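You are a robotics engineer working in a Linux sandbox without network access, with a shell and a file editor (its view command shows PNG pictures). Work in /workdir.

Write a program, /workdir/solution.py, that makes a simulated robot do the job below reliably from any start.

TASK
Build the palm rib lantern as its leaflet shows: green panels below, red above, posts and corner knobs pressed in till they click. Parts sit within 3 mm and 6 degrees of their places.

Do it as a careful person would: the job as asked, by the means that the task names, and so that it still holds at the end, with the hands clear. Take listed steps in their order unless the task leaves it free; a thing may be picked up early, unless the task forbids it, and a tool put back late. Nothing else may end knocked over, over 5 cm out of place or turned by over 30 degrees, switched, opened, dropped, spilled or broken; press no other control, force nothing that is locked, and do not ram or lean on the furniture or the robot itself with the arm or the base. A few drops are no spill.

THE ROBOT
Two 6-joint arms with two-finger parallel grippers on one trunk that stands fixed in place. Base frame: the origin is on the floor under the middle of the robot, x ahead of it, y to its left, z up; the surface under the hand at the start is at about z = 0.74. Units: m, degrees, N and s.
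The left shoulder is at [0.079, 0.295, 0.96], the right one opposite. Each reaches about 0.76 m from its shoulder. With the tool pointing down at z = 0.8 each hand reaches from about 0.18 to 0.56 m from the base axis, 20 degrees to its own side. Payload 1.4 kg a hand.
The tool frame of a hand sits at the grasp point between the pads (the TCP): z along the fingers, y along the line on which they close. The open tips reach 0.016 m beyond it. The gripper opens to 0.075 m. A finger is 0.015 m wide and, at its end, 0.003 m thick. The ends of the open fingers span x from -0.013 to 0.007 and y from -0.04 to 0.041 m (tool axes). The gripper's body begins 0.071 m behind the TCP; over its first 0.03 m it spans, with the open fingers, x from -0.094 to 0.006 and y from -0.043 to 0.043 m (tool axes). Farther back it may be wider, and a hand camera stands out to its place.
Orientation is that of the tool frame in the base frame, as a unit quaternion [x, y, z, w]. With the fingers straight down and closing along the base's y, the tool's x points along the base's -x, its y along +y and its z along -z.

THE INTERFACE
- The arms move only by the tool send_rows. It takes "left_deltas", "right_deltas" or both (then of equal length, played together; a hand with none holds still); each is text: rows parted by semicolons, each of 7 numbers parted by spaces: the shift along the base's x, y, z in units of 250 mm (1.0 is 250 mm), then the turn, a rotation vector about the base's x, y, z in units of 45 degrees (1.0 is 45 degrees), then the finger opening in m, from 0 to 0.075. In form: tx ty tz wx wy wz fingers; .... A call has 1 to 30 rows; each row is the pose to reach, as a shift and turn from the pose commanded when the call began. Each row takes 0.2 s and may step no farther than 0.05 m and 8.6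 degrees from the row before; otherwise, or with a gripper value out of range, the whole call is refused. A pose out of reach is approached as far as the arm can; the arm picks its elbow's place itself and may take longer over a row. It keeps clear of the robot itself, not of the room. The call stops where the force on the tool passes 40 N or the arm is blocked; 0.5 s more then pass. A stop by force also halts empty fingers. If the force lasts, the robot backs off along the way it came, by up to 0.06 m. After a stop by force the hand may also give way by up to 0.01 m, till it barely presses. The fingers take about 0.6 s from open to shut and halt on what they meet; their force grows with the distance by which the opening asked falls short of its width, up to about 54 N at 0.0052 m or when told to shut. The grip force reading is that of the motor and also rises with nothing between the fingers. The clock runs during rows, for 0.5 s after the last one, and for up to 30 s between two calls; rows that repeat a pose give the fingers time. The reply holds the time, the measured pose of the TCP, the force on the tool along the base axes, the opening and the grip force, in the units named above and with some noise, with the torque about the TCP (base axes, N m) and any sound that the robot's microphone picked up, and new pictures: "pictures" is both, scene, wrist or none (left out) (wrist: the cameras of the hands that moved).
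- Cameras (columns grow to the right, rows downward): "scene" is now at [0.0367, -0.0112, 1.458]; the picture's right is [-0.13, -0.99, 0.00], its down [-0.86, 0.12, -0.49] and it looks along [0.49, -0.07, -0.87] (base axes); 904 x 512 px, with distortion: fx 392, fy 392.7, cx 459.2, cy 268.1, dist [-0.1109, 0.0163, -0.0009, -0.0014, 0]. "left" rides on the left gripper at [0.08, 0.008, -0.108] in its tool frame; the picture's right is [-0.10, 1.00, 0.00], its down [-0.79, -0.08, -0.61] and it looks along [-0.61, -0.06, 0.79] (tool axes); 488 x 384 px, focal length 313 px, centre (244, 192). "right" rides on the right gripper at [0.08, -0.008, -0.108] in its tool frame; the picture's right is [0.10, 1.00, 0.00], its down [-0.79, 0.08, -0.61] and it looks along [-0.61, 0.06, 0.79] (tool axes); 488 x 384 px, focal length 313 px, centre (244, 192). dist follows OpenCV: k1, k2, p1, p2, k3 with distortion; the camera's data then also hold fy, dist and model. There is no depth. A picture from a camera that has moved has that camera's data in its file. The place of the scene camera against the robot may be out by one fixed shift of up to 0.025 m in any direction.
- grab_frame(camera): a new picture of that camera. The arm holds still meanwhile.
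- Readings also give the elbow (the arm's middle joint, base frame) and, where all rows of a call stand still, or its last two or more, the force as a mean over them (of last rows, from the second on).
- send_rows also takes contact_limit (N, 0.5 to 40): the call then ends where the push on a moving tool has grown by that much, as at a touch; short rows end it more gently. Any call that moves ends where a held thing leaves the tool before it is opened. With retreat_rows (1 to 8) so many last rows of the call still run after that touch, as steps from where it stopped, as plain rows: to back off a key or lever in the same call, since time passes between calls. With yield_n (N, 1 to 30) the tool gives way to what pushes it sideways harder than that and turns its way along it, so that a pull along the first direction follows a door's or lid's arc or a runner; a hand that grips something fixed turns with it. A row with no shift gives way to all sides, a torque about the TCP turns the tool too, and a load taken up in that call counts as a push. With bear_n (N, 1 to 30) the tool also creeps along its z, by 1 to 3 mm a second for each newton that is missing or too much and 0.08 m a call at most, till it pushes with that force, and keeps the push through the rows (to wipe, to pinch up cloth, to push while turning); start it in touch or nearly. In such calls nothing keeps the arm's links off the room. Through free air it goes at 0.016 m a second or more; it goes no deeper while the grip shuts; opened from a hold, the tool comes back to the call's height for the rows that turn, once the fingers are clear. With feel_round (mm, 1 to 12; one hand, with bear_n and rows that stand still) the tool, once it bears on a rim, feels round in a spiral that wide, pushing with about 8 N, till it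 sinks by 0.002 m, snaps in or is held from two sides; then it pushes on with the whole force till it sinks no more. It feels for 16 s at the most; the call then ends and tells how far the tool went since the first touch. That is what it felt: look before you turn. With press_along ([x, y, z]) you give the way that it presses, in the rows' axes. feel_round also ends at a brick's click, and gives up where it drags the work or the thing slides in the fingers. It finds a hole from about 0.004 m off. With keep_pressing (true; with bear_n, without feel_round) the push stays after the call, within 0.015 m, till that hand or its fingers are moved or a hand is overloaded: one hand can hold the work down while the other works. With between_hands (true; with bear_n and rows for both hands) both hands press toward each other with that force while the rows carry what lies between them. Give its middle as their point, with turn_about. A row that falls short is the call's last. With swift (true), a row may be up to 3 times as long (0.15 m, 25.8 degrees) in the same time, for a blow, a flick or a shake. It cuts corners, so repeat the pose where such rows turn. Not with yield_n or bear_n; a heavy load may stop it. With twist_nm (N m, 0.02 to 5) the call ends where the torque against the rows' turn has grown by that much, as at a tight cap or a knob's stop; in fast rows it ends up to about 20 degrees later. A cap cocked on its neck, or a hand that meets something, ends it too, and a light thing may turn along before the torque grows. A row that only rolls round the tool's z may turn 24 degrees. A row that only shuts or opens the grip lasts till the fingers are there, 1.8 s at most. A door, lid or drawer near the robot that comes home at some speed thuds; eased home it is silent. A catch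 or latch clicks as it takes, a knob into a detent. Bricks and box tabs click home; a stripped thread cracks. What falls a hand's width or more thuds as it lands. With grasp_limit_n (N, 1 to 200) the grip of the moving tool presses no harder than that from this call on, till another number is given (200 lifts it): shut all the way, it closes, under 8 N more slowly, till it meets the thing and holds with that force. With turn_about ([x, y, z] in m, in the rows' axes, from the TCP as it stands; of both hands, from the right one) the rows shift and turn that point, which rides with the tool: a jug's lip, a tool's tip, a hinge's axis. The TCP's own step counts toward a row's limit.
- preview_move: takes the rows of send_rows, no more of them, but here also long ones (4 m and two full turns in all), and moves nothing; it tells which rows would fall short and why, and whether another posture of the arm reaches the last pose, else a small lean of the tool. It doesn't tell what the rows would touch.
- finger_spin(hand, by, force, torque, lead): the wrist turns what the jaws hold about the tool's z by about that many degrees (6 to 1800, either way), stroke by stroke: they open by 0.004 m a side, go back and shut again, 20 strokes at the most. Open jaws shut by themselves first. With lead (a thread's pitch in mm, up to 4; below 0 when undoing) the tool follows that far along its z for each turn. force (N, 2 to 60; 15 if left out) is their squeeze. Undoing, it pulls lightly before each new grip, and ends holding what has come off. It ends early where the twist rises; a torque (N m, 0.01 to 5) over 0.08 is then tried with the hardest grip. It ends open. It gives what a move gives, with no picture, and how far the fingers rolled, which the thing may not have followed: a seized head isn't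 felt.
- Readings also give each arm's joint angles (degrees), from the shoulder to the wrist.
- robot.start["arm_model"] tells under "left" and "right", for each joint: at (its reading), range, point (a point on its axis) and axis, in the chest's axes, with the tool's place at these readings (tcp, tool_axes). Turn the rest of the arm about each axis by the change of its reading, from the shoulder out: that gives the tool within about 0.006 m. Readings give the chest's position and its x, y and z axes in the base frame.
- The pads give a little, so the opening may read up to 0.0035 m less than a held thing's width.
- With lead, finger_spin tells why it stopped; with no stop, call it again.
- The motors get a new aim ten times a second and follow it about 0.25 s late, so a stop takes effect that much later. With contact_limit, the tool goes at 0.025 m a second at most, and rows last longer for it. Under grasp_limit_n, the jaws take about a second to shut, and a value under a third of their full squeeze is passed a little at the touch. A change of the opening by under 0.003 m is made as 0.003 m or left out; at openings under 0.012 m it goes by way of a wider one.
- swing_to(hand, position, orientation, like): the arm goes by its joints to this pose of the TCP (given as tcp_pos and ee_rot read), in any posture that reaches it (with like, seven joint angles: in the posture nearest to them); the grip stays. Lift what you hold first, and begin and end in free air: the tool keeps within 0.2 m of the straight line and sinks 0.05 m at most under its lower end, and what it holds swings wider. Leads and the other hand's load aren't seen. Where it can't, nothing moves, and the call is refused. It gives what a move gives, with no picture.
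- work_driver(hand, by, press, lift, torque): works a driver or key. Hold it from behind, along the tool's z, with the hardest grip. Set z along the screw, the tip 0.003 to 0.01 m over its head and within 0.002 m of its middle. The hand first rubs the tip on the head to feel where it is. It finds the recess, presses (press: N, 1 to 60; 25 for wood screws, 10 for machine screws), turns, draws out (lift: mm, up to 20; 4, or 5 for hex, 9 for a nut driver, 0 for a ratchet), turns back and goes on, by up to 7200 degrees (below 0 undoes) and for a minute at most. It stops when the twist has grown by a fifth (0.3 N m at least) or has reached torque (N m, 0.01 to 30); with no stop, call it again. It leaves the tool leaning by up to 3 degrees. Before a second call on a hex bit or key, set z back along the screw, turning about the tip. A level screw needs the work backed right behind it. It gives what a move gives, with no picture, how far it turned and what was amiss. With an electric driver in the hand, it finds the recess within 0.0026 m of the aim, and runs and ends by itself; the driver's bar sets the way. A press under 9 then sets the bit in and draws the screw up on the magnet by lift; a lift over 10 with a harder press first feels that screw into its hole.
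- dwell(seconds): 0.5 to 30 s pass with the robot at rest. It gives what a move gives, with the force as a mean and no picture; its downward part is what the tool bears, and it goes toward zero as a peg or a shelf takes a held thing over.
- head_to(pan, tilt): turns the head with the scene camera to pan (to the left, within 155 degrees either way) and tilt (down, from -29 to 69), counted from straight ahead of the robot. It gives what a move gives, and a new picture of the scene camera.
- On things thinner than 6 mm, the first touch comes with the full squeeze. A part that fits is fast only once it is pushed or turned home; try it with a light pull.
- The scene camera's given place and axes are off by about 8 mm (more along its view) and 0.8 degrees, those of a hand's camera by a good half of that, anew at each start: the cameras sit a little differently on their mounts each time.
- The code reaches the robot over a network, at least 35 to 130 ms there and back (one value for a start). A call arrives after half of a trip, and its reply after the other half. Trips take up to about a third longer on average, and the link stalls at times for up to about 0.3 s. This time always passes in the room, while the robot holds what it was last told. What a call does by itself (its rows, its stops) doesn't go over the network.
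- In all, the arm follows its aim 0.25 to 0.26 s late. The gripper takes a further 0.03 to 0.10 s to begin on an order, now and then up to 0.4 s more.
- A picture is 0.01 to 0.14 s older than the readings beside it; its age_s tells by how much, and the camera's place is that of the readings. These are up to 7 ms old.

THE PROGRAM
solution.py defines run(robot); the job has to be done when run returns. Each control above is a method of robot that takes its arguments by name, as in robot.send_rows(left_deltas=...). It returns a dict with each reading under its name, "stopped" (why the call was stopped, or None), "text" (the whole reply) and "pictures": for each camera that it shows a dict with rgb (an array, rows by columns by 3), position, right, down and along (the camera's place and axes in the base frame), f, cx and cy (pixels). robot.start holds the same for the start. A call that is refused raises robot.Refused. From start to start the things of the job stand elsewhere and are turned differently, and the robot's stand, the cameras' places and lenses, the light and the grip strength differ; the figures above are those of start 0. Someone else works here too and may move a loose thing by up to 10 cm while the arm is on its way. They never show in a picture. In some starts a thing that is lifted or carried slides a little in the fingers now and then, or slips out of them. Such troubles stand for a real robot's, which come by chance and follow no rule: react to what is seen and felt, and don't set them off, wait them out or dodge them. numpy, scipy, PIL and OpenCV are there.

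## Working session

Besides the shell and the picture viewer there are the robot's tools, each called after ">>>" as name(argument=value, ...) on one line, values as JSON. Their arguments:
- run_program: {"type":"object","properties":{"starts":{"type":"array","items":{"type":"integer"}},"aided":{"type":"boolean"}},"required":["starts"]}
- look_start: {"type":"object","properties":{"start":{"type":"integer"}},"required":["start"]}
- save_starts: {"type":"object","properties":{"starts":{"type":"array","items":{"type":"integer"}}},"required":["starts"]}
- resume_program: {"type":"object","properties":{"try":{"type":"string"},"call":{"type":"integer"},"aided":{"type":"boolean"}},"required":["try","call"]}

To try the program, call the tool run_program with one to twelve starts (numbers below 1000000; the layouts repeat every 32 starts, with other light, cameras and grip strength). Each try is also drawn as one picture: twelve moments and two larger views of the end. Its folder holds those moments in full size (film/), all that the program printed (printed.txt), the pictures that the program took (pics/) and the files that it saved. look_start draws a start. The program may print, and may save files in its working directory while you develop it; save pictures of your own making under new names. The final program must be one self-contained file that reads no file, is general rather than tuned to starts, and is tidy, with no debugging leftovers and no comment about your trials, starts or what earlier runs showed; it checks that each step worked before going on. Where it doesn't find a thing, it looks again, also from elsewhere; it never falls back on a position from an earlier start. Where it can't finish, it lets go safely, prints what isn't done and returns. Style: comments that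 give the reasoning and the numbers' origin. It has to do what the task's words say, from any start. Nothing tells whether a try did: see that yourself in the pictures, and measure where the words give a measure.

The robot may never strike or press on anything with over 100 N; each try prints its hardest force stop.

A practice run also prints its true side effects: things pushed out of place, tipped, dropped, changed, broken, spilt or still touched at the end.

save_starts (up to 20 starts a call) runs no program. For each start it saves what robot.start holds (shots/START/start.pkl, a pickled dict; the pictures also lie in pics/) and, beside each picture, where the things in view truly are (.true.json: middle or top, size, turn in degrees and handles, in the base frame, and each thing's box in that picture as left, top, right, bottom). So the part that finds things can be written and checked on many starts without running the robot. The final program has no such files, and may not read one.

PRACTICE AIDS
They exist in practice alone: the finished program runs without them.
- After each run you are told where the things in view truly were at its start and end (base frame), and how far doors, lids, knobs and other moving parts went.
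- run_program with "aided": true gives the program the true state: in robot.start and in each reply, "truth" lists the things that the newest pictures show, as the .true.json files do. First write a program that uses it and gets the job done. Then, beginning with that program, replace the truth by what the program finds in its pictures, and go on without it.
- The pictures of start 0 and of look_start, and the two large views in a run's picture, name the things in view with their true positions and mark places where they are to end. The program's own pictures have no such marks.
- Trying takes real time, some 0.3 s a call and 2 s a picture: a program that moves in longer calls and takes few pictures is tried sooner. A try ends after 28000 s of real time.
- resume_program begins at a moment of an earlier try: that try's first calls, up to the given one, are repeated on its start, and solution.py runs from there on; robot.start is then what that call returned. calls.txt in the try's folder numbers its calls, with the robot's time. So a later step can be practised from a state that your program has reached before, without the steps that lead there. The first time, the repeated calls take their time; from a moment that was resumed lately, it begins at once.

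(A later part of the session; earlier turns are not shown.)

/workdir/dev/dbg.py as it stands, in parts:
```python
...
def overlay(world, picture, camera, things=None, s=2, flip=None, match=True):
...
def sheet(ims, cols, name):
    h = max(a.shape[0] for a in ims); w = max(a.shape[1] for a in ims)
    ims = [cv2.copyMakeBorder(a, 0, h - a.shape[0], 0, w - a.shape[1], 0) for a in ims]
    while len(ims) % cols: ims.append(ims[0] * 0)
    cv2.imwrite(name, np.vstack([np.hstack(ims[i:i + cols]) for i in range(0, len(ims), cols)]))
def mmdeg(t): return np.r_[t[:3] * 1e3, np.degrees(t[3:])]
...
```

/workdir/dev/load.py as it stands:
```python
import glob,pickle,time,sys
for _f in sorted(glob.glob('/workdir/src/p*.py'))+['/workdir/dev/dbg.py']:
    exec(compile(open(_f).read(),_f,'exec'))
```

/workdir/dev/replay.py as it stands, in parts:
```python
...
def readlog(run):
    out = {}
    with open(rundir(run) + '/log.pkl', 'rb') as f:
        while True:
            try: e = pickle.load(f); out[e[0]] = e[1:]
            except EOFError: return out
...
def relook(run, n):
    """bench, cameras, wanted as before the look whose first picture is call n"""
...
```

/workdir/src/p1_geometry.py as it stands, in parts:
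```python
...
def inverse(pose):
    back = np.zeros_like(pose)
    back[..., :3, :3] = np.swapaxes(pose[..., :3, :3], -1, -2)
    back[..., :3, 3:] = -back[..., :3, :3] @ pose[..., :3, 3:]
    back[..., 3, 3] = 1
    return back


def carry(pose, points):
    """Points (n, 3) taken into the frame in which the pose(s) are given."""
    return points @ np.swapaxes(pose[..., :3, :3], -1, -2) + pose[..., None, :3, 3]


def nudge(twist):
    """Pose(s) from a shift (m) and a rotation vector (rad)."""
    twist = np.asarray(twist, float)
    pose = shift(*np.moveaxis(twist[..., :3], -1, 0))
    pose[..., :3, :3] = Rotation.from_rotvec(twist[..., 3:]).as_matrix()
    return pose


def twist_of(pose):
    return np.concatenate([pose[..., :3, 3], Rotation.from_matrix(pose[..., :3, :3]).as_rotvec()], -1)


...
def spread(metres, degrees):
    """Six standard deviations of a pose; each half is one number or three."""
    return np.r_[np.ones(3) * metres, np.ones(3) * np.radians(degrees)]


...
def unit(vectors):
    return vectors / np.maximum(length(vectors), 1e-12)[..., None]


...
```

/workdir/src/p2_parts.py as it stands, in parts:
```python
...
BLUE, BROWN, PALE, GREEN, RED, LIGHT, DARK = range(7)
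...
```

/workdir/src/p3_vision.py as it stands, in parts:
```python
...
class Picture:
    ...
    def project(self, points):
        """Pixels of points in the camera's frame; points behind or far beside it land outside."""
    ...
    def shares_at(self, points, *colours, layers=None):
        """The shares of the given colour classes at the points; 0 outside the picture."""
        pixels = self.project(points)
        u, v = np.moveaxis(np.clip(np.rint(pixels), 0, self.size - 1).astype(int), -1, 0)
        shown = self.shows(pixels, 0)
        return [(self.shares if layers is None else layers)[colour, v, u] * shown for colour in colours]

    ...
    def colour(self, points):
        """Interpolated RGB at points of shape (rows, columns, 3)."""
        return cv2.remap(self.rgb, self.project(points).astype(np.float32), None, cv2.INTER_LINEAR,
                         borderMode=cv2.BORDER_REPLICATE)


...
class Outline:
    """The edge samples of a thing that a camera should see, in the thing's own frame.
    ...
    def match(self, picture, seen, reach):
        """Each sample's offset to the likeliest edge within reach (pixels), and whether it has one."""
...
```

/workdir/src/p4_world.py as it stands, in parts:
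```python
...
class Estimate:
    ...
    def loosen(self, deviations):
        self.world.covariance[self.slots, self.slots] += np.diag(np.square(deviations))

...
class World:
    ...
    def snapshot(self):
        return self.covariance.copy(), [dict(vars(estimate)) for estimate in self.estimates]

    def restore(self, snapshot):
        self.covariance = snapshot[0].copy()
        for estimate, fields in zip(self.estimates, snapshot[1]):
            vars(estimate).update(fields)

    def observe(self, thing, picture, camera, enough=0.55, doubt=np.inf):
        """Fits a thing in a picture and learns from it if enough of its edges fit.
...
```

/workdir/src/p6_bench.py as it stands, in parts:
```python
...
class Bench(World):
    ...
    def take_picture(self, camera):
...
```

View /tmp/m.png

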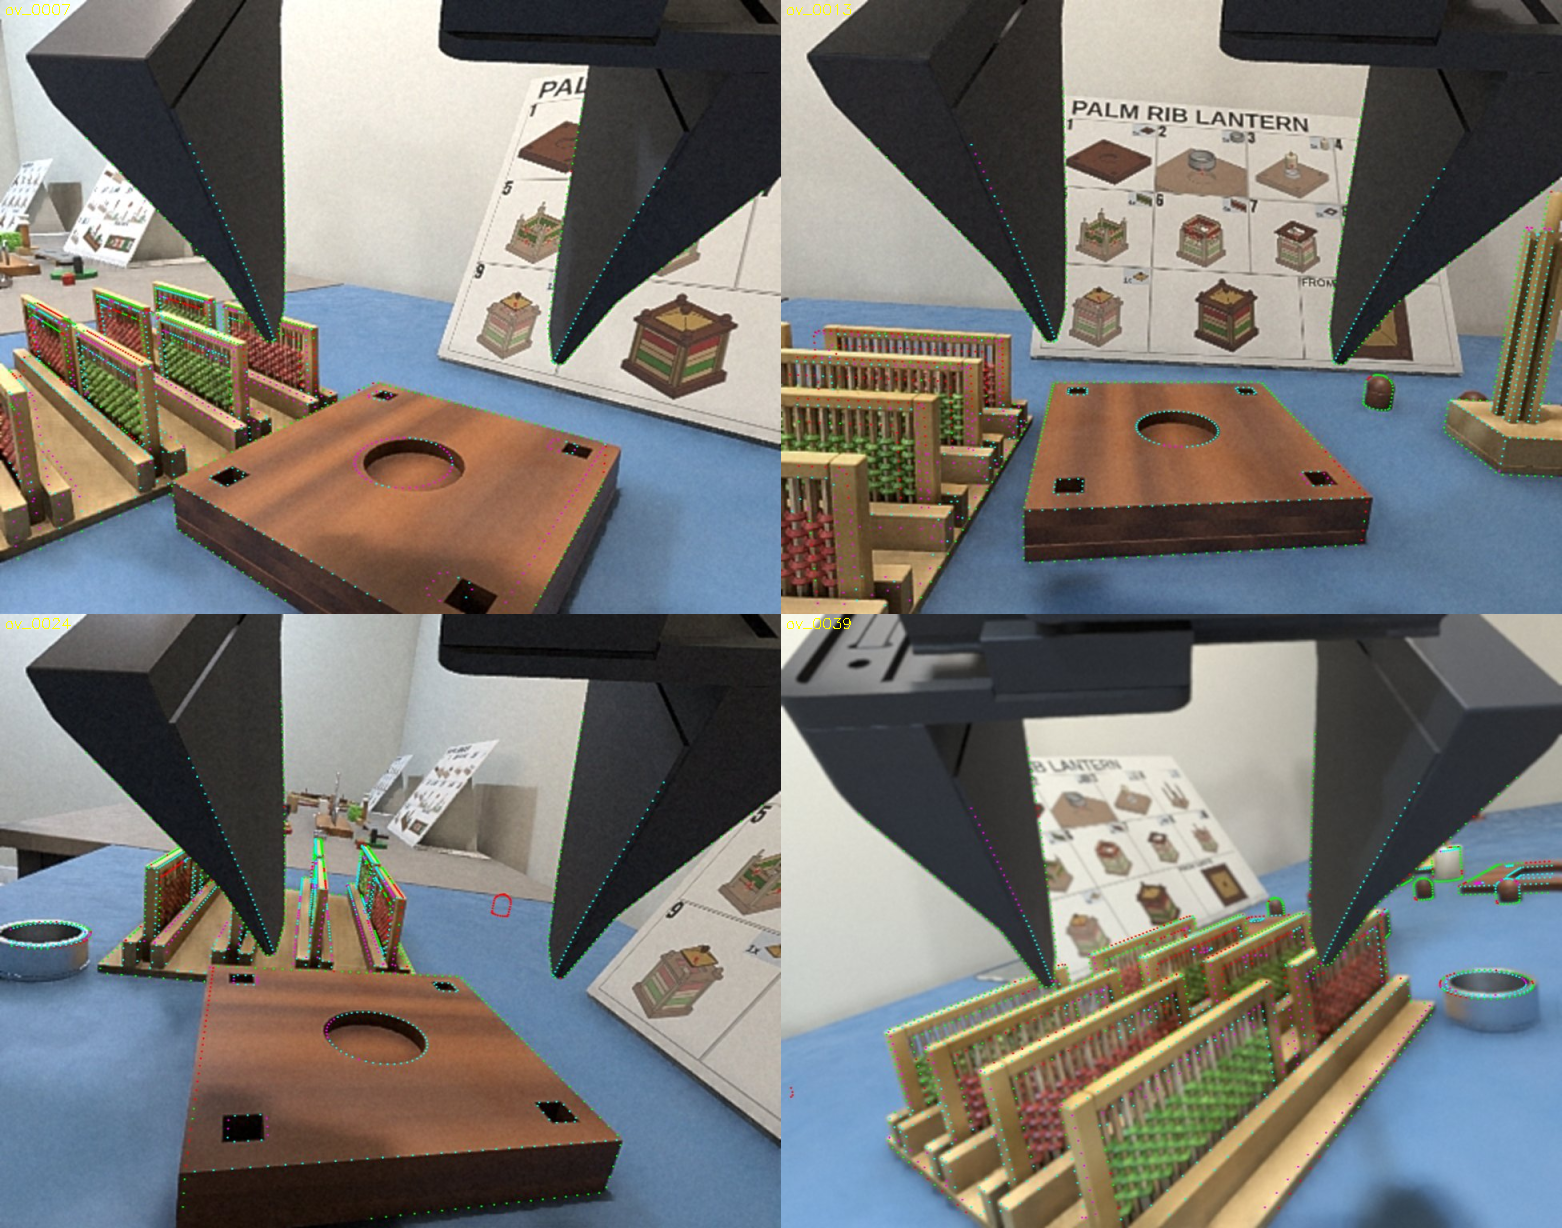

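```bash
cd /workdir; export OMP_NUM_THREADS=1 OPENBLAS_NUM_THREADS=1; cat > /tmp/t1.py <<'E'
exec(open('/workdir/dev/replay.py').read())
import json
run='028_start2'
log=readlog(run)
print([ (t['name'], t.get('middle',t.get('top')), t.get('size'), t.get('turn')) for t in log[4][2].get('truth',[])][:40] if 'truth' in log[4][2] else log[4][2].keys())
for n in range(1,8): print(n, log[n][0], [k for k in log[n][2] if k in ('truth','pictures')])
E
python3 /tmp/t1.py; ls shots | head -50; ls shots/2/pics; grep -h '"f"' shots/*/pics/000_scene.json | sed 's/.*"f"/"f"/' | head -8;  grep -h '"f"' shots/*/pics/000_left.json | sed 's/.*"f"/"f"/' | cut -c1-40| sort | uniq -c
```

```text
[('lantern base', None, [0.15, 0.15, 0.024], None), ('candle cup', None, [0.045, 0.045, 0.022], None), ('battery candle', None, [0.036, 0.036, 0.062], None), ('green woven panel', None, [0.106, 0.006, 0.06], None), ('green woven panel', None, [0.106, 0.006, 0.06], None), ('green woven panel', None, [0.106, 0.006, 0.06], None), ('green woven panel', None, [0.106, 0.006, 0.06], None), ('red woven panel', None, [0.106, 0.006, 0.06], None), ('red woven panel', None, [0.106, 0.006, 0.06], None), ('red woven panel', None, [0.106, 0.006, 0.06], None), ('red woven panel', None, [0.106, 0.006, 0.06], None), ('top frame', None, [0.15, 0.15, 0.01], None), ('lantern roof', None, [0.09, 0.09, 0.05], None), ('grooved post', None, [0.018, 0.018, 0.16], None), ('corner knob', None, [0.021, 0.021, 0.025], None), ('grooved post', None, [0.018, 0.018, 0.16], None)]
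1 send_rows ['truth', 'pictures']
2 send_rows ['truth', 'pictures']
3 head_to ['truth', 'pictures']
4 grab_frame ['truth', 'pictures']
5 send_rows ['truth', 'pictures']
6 send_rows ['truth', 'pictures']
7 grab_frame ['truth', 'pictures']
0
1
10
11
12
13
14
15
16
17
18
19
2
20
21
22
23
24
25
26
27
28
29
3
30
31
4
5
6
7
8
9
000_left.json
000_left.png
000_left.true.json
000_right.json
000_right.png
000_right.true.json
000_scene.json
000_scene.png
000_scene.true.json
"f": 392.0, "cx": 459.2, "cy": 268.1, "fy": 392.7, "dist": [-0.1109, 0.0163, -0.0009, -0.0014, 0], "model": "radial", "age_s": 0.032}
"f": 401.2, "cx": 459.2, "cy": 268.1, "fy": 402.0, "dist": [-0.1109, 0.0163, -0.0009, -0.0014, 0], "model": "radial", "age_s": 0.038}
"f": 425.0, "cx": 459.2, "cy": 268.1, "fy": 425.8, "dist": [-0.1109, 0.0163, -0.0009, -0.0014, 0], "model": "radial", "age_s": 0.054}
"f": 418.6, "cx": 459.2, "cy": 268.1, "fy": 419.3, "dist": [-0.1109, 0.0163, -0.0009, -0.0014, 0], "model": "radial", "age_s": 0.026}
"f": 472.8, "cx": 459.2, "cy": 268.1, "fy": 473.6, "dist": [-0.1109, 0.0163, -0.0009, -0.0014, 0], "model": "radial", "age_s": 0.021}
"f": 460.5, "cx": 459.2, "cy": 268.1, "fy": 461.4, "dist": [-0.1109, 0.0163, -0.0009, -0.0014, 0], "model": "radial", "age_s": 0.111}
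"f": 455.7, "cx": 459.2, "cy": 268.1, "fy": 456.6, "dist": [-0.1109, 0.0163, -0.0009, -0.0014, 0], "model": "radial", "age_s": 0.04}
"f": 459.4, "cx": 459.2, "cy": 268.1, "fy": 460.3, "dist": [-0.1109, 0.0163, -0.0009, -0.0014, 0], "model": "radial", "age_s": 0.113}
     32 "f": 313.2, "cx": 244.0, "cy": 192.0, "a
```

```bash
cd /workdir; export OMP_NUM_THREADS=1 OPENBLAS_NUM_THREADS=1; cat > dev/cal3.py <<'E'
# cal3.py run n...: free fit of pose, and of pose + focal length + distortion, to one picture
exec(open('/workdir/dev/replay.py').read())
from scipy.optimize import least_squares
run=sys.argv[1]; ims=[]
for n in map(int,sys.argv[2:]):
    b,cams,w=relook(run,n); c=cams[0]; pic=b.take_picture(c); t=w[0]; best=None
    S0=inverse(c.pose)@t.pose
    for k in range(14):
        s=b.snapshot(); t.loosen(spread(.012,2.5)); b.observe(t,pic,c,enough=0)
        for _ in range(3): t.loosen(spread(.0012,.4)); b.observe(t,pic,c,enough=0)
        S=inverse(c.pose)@t.pose; o=Outline(t,b.things,pic,c.pose); off,f=o.match(pic,S,2)
        sh=np.average(f&(abs(off)<.8),weights=o.pixels)
        if best is None or sh>best[0]: best=(sh,b.snapshot())
        b.restore(s)
    b.restore(best[1]); S=inverse(c.pose)@t.pose; o=Outline(t,b.things,pic,c.pose)
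    print(n,t.kind.name,'all-edge share %.2f'%best[0],mmdeg(twist_of(inverse(S0)@S)))
    ims.append(overlay(b,pic,c,[t]))
    for free in ([],[0],[0,1],[0,1,2,3]):
        Sx=S.copy(); f0=pic.focal.copy(); c0=pic.centre.copy(); y=np.zeros(4)
        for it in range(4):
            off,f=o.match(pic,Sx,3 if it<2 else 2); uv=pic.project(carry(Sx,o.points)); nn=unit(pic.project(carry(Sx,o.points+o.out))-uv); tgt=pic.project(carry(Sx,o.points+o.out*off[:,None]))
            def setp(x):
                y[free]=x[6:]; pic.focal=f0*(1+y[0]); pic.distortion=np.array([y[1],0,0,0,0]); pic.centre=c0+y[2:]*100
            def res(x):
                setp(x); return (((pic.project(carry(Sx@nudge(x[:6]),o.points))-tgt)*nn).sum(1)*np.sqrt(o.pixels/4))[f]
            r=least_squares(res,np.r_[np.zeros(6),y[free]],loss='cauchy',f_scale=.5,x_scale=.01); setp(r.x); Sx=Sx@nudge(r.x[:6])
        print('   free',free,'cost %.1f n %d'%(r.cost,f.sum()),y*[100,1,100,100],mmdeg(twist_of(inverse(S)@Sx)))
        pic.focal=f0; pic.centre=c0; pic.distortion=np.zeros(5)
sheet(ims,2,'/tmp/m.png')
E
python3 dev/cal3.py 028_start2 7 13 24 29 33 37
```

```text
7 base all-edge share 0.63 [ -2.25 -13.09 -11.94  -2.43   1.56  -0.27]
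   free [] cost 16.5 n 179 [0. 0. 0. 0.] [ 0.13  0.03 -0.07  0.01  0.02  0.03]
   free [0] cost 14.9 n 177 [-2.08  0.    0.    0.  ] [-3.79 -2.72  1.05 -0.44  0.45 -0.06]
   free [0, 1] cost 12.2 n 172 [-1.9   0.06  0.    0.  ] [ 0.21  0.4  -0.59 -0.42  0.12 -0.47]
   free [0, 1, 2, 3] cost 11.8 n 205 [  0.33  -0.07 -38.51  25.02] [-23.43  16.62 -18.22   0.77   5.22   5.93]
13 base all-edge share 0.99 [-2.24 -5.87  3.52  0.68  1.09  0.15]
   free [] cost 7.5 n 252 [0. 0. 0. 0.] [-0.05 -0.02 -0.03 -0.   -0.06 -0.  ]
   free [0] cost 7.2 n 252 [0.93 0.   0.   0.  ] [ 2.1  -0.4  -0.38 -0.04 -0.15 -0.05]
   free [0, 1] cost 4.5 n 252 [-0.68 -0.03  0.    0.  ] [-3.68  0.55  0.85  0.13 -0.01  0.02]
   free [0, 1, 2, 3] cost 2.0 n 252 [ -1.7   -0.     0.27 -15.59] [-1.6   0.83 14.96 -0.34 -2.81  0.18]
24 base all-edge share 0.98 [-5.36 -1.19  2.21  0.35  0.73  0.67]
   free [] cost 6.4 n 241 [0. 0. 0. 0.] [-0.01 -0.16  0.05 -0.01  0.04 -0.  ]
   free [0] cost 6.2 n 241 [-0.06  0.    0.    0.  ] [-0.04 -0.26  0.08 -0.02  0.04 -0.  ]
   free [0, 1] cost 5.6 n 241 [-0.41 -0.01  0.    0.  ] [-0.45 -1.55  0.5  -0.06  0.1  -0.01]
   free [0, 1, 2, 3] cost 4.1 n 241 [ -1.14  -0.     1.73 -10.15] [ 0.04 -0.15  8.06  1.72 -0.51 -0.  ]
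29 base all-edge share 0.72 [ -2.92 -17.66  -2.09   0.14  -1.47   0.04]
   free [] cost 10.3 n 203 [0. 0. 0. 0.] [-0.05  0.05  0.05  0.07  0.02  0.06]
   free [0] cost 9.6 n 203 [-1.8  0.   0.   0. ] [-3.76  2.05  1.58  0.22  0.26 -0.03]
   free [0, 1] cost 9.2 n 207 [-1.2   0.03  0.    0.  ] [-0.91  0.57  0.27  0.09  0.12  0.08]
   free [0, 1, 2, 3] cost 8.4 n 216 [-2.67 -0.02 15.54  1.21] [-11.99  -7.89  -0.53  -1.33   1.31  -2.35]
33 base all-edge share 0.90 [-1.85  4.16 -4.19 -0.39  2.35  0.31]
   free [] cost 16.5 n 273 [0. 0. 0. 0.] [ 0.16  0.1  -0.17  0.06 -0.14 -0.13]
   free [0] cost 15.6 n 277 [3.34 0.   0.   0.  ] [ 7.77  5.11 -1.17  0.43 -0.62  0.03]
   free [0, 1] cost 12.3 n 275 [ 2.02 -0.05  0.    0.  ] [ 1.02  0.9   0.36  0.05 -0.36  0.12]
   free [0, 1, 2, 3] cost 9.7 n 277 [ -1.68   0.    -4.15 -27.52] [-1.59 -2.04 26.91  2.54 -4.28 -0.22]
37 base all-edge share 0.97 [-3.45  3.92  3.49  0.19  0.67 -0.02]
   free [] cost 12.9 n 225 [0. 0. 0. 0.] [-0.42 -0.04  0.19 -0.14 -0.05  0.01]
   free [0] cost 12.5 n 225 [-0.51  0.    0.    0.  ] [-1.21 -0.38  0.68 -0.16 -0.03 -0.01]
   free [0, 1] cost 9.3 n 226 [-1.73 -0.05  0.    0.  ] [-5.23 -1.97  3.33 -0.22  0.11 -0.01]
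   free [0, 1, 2, 3] cost 6.0 n 225 [ -3.53  -0.01   3.16 -14.81] [-1.35 -0.15 14.76  0.8  -2.56  0.04]
```

```bash
cd /workdir; export OMP_NUM_THREADS=1 OPENBLAS_NUM_THREADS=1; cp /tmp/m.png /tmp/m2.png; grep 'look.*base' runs/028_start0/printed.txt | head -8; python3 dev/cal3.py 028_start0 $(grep 'look.*base' runs/028_start0/printed.txt | head -6 | sed 's/.*#\([0-9]*\).*/\1/')
```

```text
  look #7 right | base [0.99] [ 2.9  1.3 15.6 -0.2 -4.4 -0.1]
  look #13 right | base [0.99] [ 0.7 -1.1 -0.2 -0.  -0.2 -0.3]
  look #20 right | base [1.0] [ 0.5  0.5  0.9  0.2 -0.1 -0. ]
  look #25 left | base [1.0] [  7.5  -4.5 -17.2   1.5   1.3   1.3]
  look #29 left | base [1.0] [ 2.4 -0.2 -1.3  0.1 -0.1  0. ]
  look #33 left | base [1.0] [0.3 0.6 0.5 0.2 0.  0.1]
  look #37 left | base [1.0] [-0.2  0.1 -0.3 -0.   0.  -0. ]
  look #71 left | base [1.0] [ 0.1  0.2 -0.   0.  -0.  -0.1]
7 base all-edge share 0.95 [ 3.03  1.26 15.49 -0.36 -4.53 -0.07]
   free [] cost 12.1 n 282 [0. 0. 0. 0.] [-0.02  0.02 -0.07  0.05 -0.08 -0.05]
   free [0] cost 11.2 n 282 [1.73 0.   0.   0.  ] [ 3.38  2.93 -1.06  0.23 -0.24  0.04]
   free [0, 1] cost 8.0 n 283 [ 0.76 -0.06  0.    0.  ] [-1.33 -1.06  0.7  -0.03 -0.05  0.  ]
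   free [0, 1, 2, 3] cost 4.7 n 282 [ -2.44   0.01   1.37 -24.67] [-1.12 -1.96 23.8   2.72 -3.38 -0.18]
13 base all-edge share 0.94 [ 0.96 -1.13 -0.23 -0.23 -0.21 -0.27]
   free [] cost 13.6 n 282 [0. 0. 0. 0.] [-0.23  0.1   0.08 -0.   -0.03 -0.03]
   free [0] cost 13.6 n 282 [0.67 0.   0.   0.  ] [ 1.19 -0.39 -0.19 -0.06 -0.11 -0.09]
   free [0, 1] cost 10.2 n 282 [-0.64 -0.03  0.    0.  ] [-3.67  1.2   0.99  0.16  0.05  0.01]
   free [0, 1, 2, 3] cost 6.0 n 282 [ -2.15  -0.     0.28 -18.77] [-2.25  1.01 16.96 -0.82 -3.16  0.18]
20 base all-edge share 0.99 [ 0.27  0.09  0.88 -0.03 -0.09  0.04]
   free [] cost 7.5 n 248 [0. 0. 0. 0.] [ 0.01 -0.09  0.02  0.06  0.03 -0.01]
   free [0] cost 7.4 n 248 [-0.15  0.    0.    0.  ] [-0.01 -0.37  0.26  0.05  0.03 -0.01]
   free [0, 1] cost 6.0 n 248 [-1.89 -0.03  0.    0.  ] [-0.35 -5.19  4.38 -0.11  0.14 -0.04]
   free [0, 1, 2, 3] cost 4.1 n 248 [-3.06 -0.    3.   -9.51] [ 0.24 -0.56 13.04  1.79 -0.09 -0.03]
25 base all-edge share 0.98 [  7.3   -4.69 -17.17   1.36   1.31   1.38]
   free [] cost 6.4 n 263 [0. 0. 0. 0.] [-0.15  0.08  0.11  0.02 -0.02 -0.  ]
   free [0] cost 6.2 n 263 [-0.18  0.    0.    0.  ] [-0.52  0.31  0.28  0.04  0.01  0.  ]
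   free [0, 1] cost 4.4 n 264 [-0.67 -0.03  0.    0.  ] [-3.32  2.02  1.79  0.18  0.08 -0.03]
   free [0, 1, 2, 3] cost 2.5 n 263 [ -1.98   0.01  -0.63 -14.61] [ 0.26  0.59 14.43 -1.14 -2.2   0.13]
29 base all-edge share 1.00 [ 2.08 -0.83 -1.28 -0.01 -0.18  0.01]
   free [] cost 4.1 n 208 [0. 0. 0. 0.] [ 0.02  0.02  0.02 -0.06  0.03 -0.01]
   free [0] cost 3.7 n 208 [-0.75  0.    0.    0.  ] [ 0.03  1.09  1.25 -0.04  0.03 -0.01]
   free [0, 1] cost 2.6 n 208 [-2.21 -0.02  0.    0.  ] [ 0.02  4.06  4.67  0.09  0.09 -0.07]
   free [0, 1, 2, 3] cost 2.3 n 208 [-2.57 -0.01 -0.23 -4.29] [-0.2   1.52  7.34 -0.72  0.12 -0.08]
33 base all-edge share 0.98 [ 0.53  0.45  0.36  0.15 -0.08  0.14]
   free [] cost 10.7 n 285 [0. 0. 0. 0.] [-0.18 -0.03  0.02  0.02 -0.04 -0.01]
   free [0] cost 10.1 n 285 [1.15 0.   0.   0.  ] [ 2.3   0.78 -0.38  0.12 -0.17  0.12]
   free [0, 1] cost 7.5 n 286 [-0.05 -0.03  0.    0.  ] [-2.03 -0.55  0.55 -0.09 -0.03  0.03]
   free [0, 1, 2, 3] cost 3.9 n 285 [ -1.21   0.     0.52 -16.09] [-0.54 -1.04 13.8   0.67 -2.78 -0.27]
```

View /tmp/m2.png

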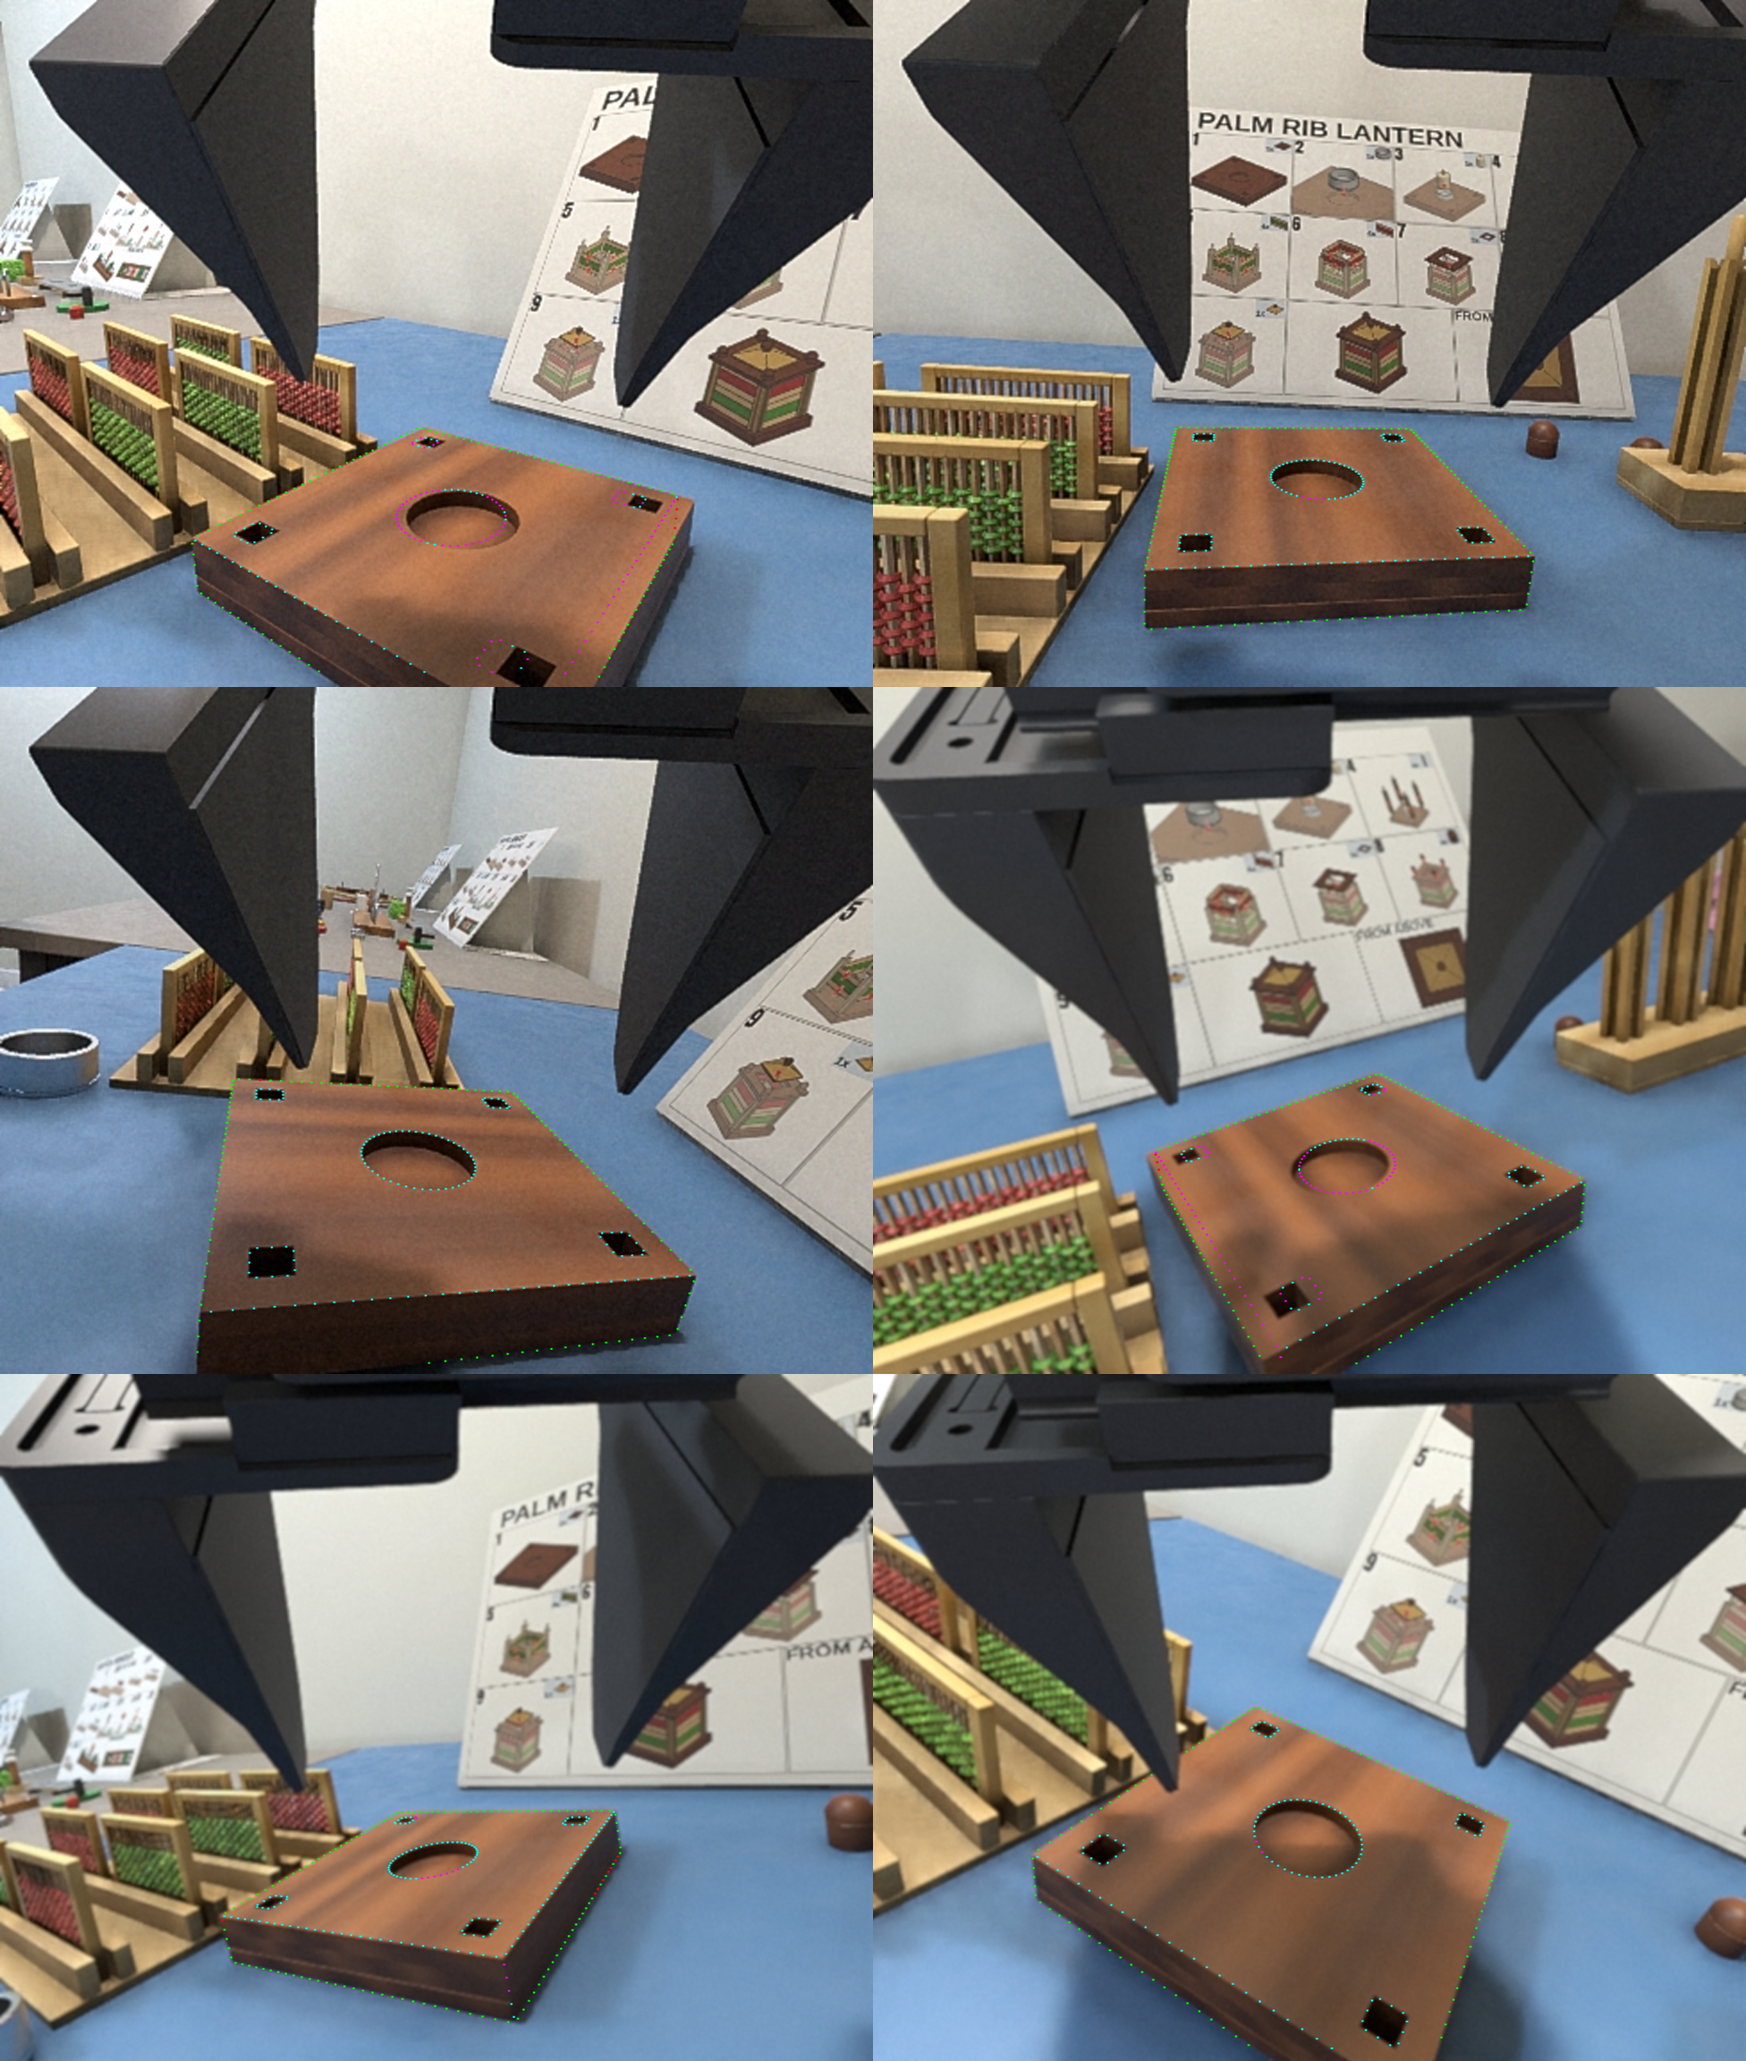

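```bash
cd /workdir; export OMP_NUM_THREADS=1 OPENBLAS_NUM_THREADS=1; cat > dev/cal4.py <<'E'
# joint fit of base dimensions over several pictures
exec(open('/workdir/dev/replay.py').read())
from scipy.optimize import least_squares
D=[]
for run,ns in (('028_start0',[7,13,20,25,29,33,37,71]),('028_start2',[13,24,37,41])):
  for n in ns:
    b,cams,w=relook(run,n); c=cams[0]; pic=b.take_picture(c); t=w[0]
    t.loosen(spread(.008,1.5)); b.observe(t,pic,c,enough=0)
    for _ in range(3): t.loosen(spread(.0012,.4)); b.observe(t,pic,c,enough=0)
    S=inverse(c.pose)@t.pose; o=Outline(t,b.things,pic,c.pose); off,f=o.match(pic,S,2)
    uv=pic.project(carry(S,o.points)); nn=unit(pic.project(carry(S,o.points+o.out))-uv); tgt=pic.project(carry(S,o.points+o.out*off[:,None]))
    print(n,np.average(f&(abs(off)<.8),weights=o.pixels))
    D.append((pic,S,o.points[f],nn[f],tgt[f],np.sqrt(o.pixels/4)[f],o.bold[f]))
def res(x,free):
    y=np.zeros(9); y[free]=x[6*len(D):]; out=[]
    for i,(pic,S,P,nn,tgt,w,bold) in enumerate(D):
        Q=P.copy(); m=abs(P[:,:2]).max(1); outer=m>.07; rec=m<.03; sock=~outer&~rec
        Q[:,2]+=y[0]*1e-3*(1-P[:,2]/.024)
        Q[outer,:2]*=1+y[1]/75; Q[rec,:2]*=1+y[2]/23.4
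        c=np.sign(P[sock,:2])*.058; Q[sock,:2]=c+(P[sock,:2]-c)*(1+y[3]/6)
        pic.focal=np.array([313.2*(1+y[5]/100),313.2*(1+y[5]/100+y[7]/100)]); pic.centre=np.array([243.5,191.5+y[6]]); pic.distortion=np.array([y[8]/100,0,0,0,0])
        out.append((((pic.project(carry(S@nudge(x[6*i:6*i+6]*.01),Q))-tgt)*nn).sum(1)+y[4]*bold)*w)
    return np.concatenate(out)
print('bottom outer recess socket boldpx f cy aspect k1')
for free in ([],[0],[1],[4],[0,1],[0,1,2,3],[0,1,2,3,4],[5,6],[2,3,5,6],[0,1,2,3,5,6],[0,1,2,3,4,5,6,7,8]):
    r=least_squares(res,np.zeros(6*len(D)+len(free)),args=(free,),loss='cauchy',f_scale=.5,max_nfev=15); y=np.zeros(9); y[free]=r.x[6*len(D):]
    print('%.1f'%r.cost,y)
E
time python3 dev/cal4.py
```

```text
7 0.9470017883032236
13 0.941967068776567
20 0.9874048302917228
25 0.9785418251171524
29 1.0
33 0.9765737735748999
37 0.928325137620685
71 1.0
13 0.9858669537206144
24 0.9753349884860438
37 0.9611101963602378
41 0.9522704816606571
bottom outer recess socket boldpx f cy aspect k1
93.9 [0. 0. 0. 0. 0. 0. 0. 0. 0.]
61.3 [0.76 0.   0.   0.   0.   0.   0.   0.   0.  ]
91.8 [0.   0.13 0.   0.   0.   0.   0.   0.   0.  ]
84.9 [ 0.    0.    0.    0.   -0.28  0.    0.    0.    0.  ]
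60.4 [0.74 0.08 0.   0.   0.   0.   0.   0.   0.  ]
59.9 [ 0.75  0.07 -0.04 -0.03  0.    0.    0.    0.    0.  ]
56.3 [ 0.61  0.16 -0.05 -0.04 -0.2   0.    0.    0.    0.  ]
75.1 [ 0.    0.    0.    0.    0.   -1.35 -8.61  0.    0.  ]
74.2 [ 0.    0.   -0.06 -0.04  0.   -1.35 -8.69  0.    0.  ]
57.5 [ 0.63  0.06 -0.04 -0.03  0.   -0.73 -3.09  0.    0.  ]
53.7 [ 0.49  0.17 -0.07 -0.03 -0.23 -0.32 -2.45  0.23 -0.58]
real	0m15.447s
user	0m15.186s
sys	0m0.240s
```

```bash
cd /workdir; export OMP_NUM_THREADS=1 OPENBLAS_NUM_THREADS=1; cat > /tmp/t1.py <<'E'
exec(open('/workdir/dev/replay.py').read())
for run,ns in (('028_start0',[7,13,20,25,29,33,37,71]),('028_start2',[7,13,24,29,33,37,41])):
  for n in ns:
    b,cams,w=relook(run,n); c=cams[0]; pic=b.take_picture(c); t=w[0]
    t.loosen(spread(.008,1.5)); b.observe(t,pic,c,enough=0)
    S=inverse(c.pose)@t.pose; eye=inverse(S)[:3,3]; out=[]
    for nrm in (X,Y,-X,-Y):
        P=nrm*.075+Z*.012+np.outer(np.linspace(-.06,.06,15),np.cross(nrm,Z)); cs=unit(eye-P)@nrm
        if cs.mean()>0.02:
            br,bl=pic.shares_at(carry(S,P),BROWN,BLUE); out.append('cos %.2f brown %.2f blue %.2f %s'%(cs.mean(),br.mean(),bl.mean(),pic.colour(carry(S,P)[None])[0].mean(0).round()))
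    print(run,n,out)
E
python3 /tmp/t1.py
```

```text
028_start0 7 ['cos 0.51 brown 1.00 blue 0.00 [50. 39. 37.]', 'cos 0.38 brown 0.71 blue 0.00 [46. 37. 37.]']
028_start0 13 ['cos 0.73 brown 1.00 blue 0.00 [40. 27. 22.]']
028_start0 20 ['cos 0.37 brown 1.00 blue 0.00 [41. 27. 22.]']
028_start0 25 ['cos 0.18 brown 0.43 blue 0.00 [66. 57. 59.]', 'cos 0.48 brown 0.93 blue 0.00 [41. 29. 25.]']
028_start0 29 ['cos 0.19 brown 0.25 blue 0.00 [66. 57. 59.]']
028_start0 33 ['cos 0.74 brown 1.00 blue 0.00 [41. 29. 25.]']
028_start0 37 ['cos 0.03 brown 0.43 blue 0.02 [72. 64. 64.]', 'cos 0.14 brown 0.00 blue 0.00 [74. 62. 59.]']
028_start0 71 ['cos 0.19 brown 0.00 blue 0.00 [100.  66.  45.]']
028_start2 7 ['cos 0.50 brown 0.73 blue 0.00 [68. 50. 45.]', 'cos 0.22 brown 0.80 blue 0.00 [162. 107.  74.]']
028_start2 13 ['cos 0.79 brown 0.98 blue 0.00 [53. 38. 34.]']
028_start2 24 ['cos 0.64 brown 1.00 blue 0.00 [34. 23. 19.]']
028_start2 29 ['cos 0.17 brown 1.00 blue 0.00 [149.  99.  67.]', 'cos 0.53 brown 0.93 blue 0.00 [53. 38. 34.]']
028_start2 33 ['cos 0.61 brown 1.00 blue 0.00 [63. 48. 45.]', 'cos 0.34 brown 0.32 blue 0.00 [47. 41. 43.]']
028_start2 37 ['cos 0.47 brown 0.80 blue 0.00 [66. 49. 43.]']
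028_start2 41 []
```

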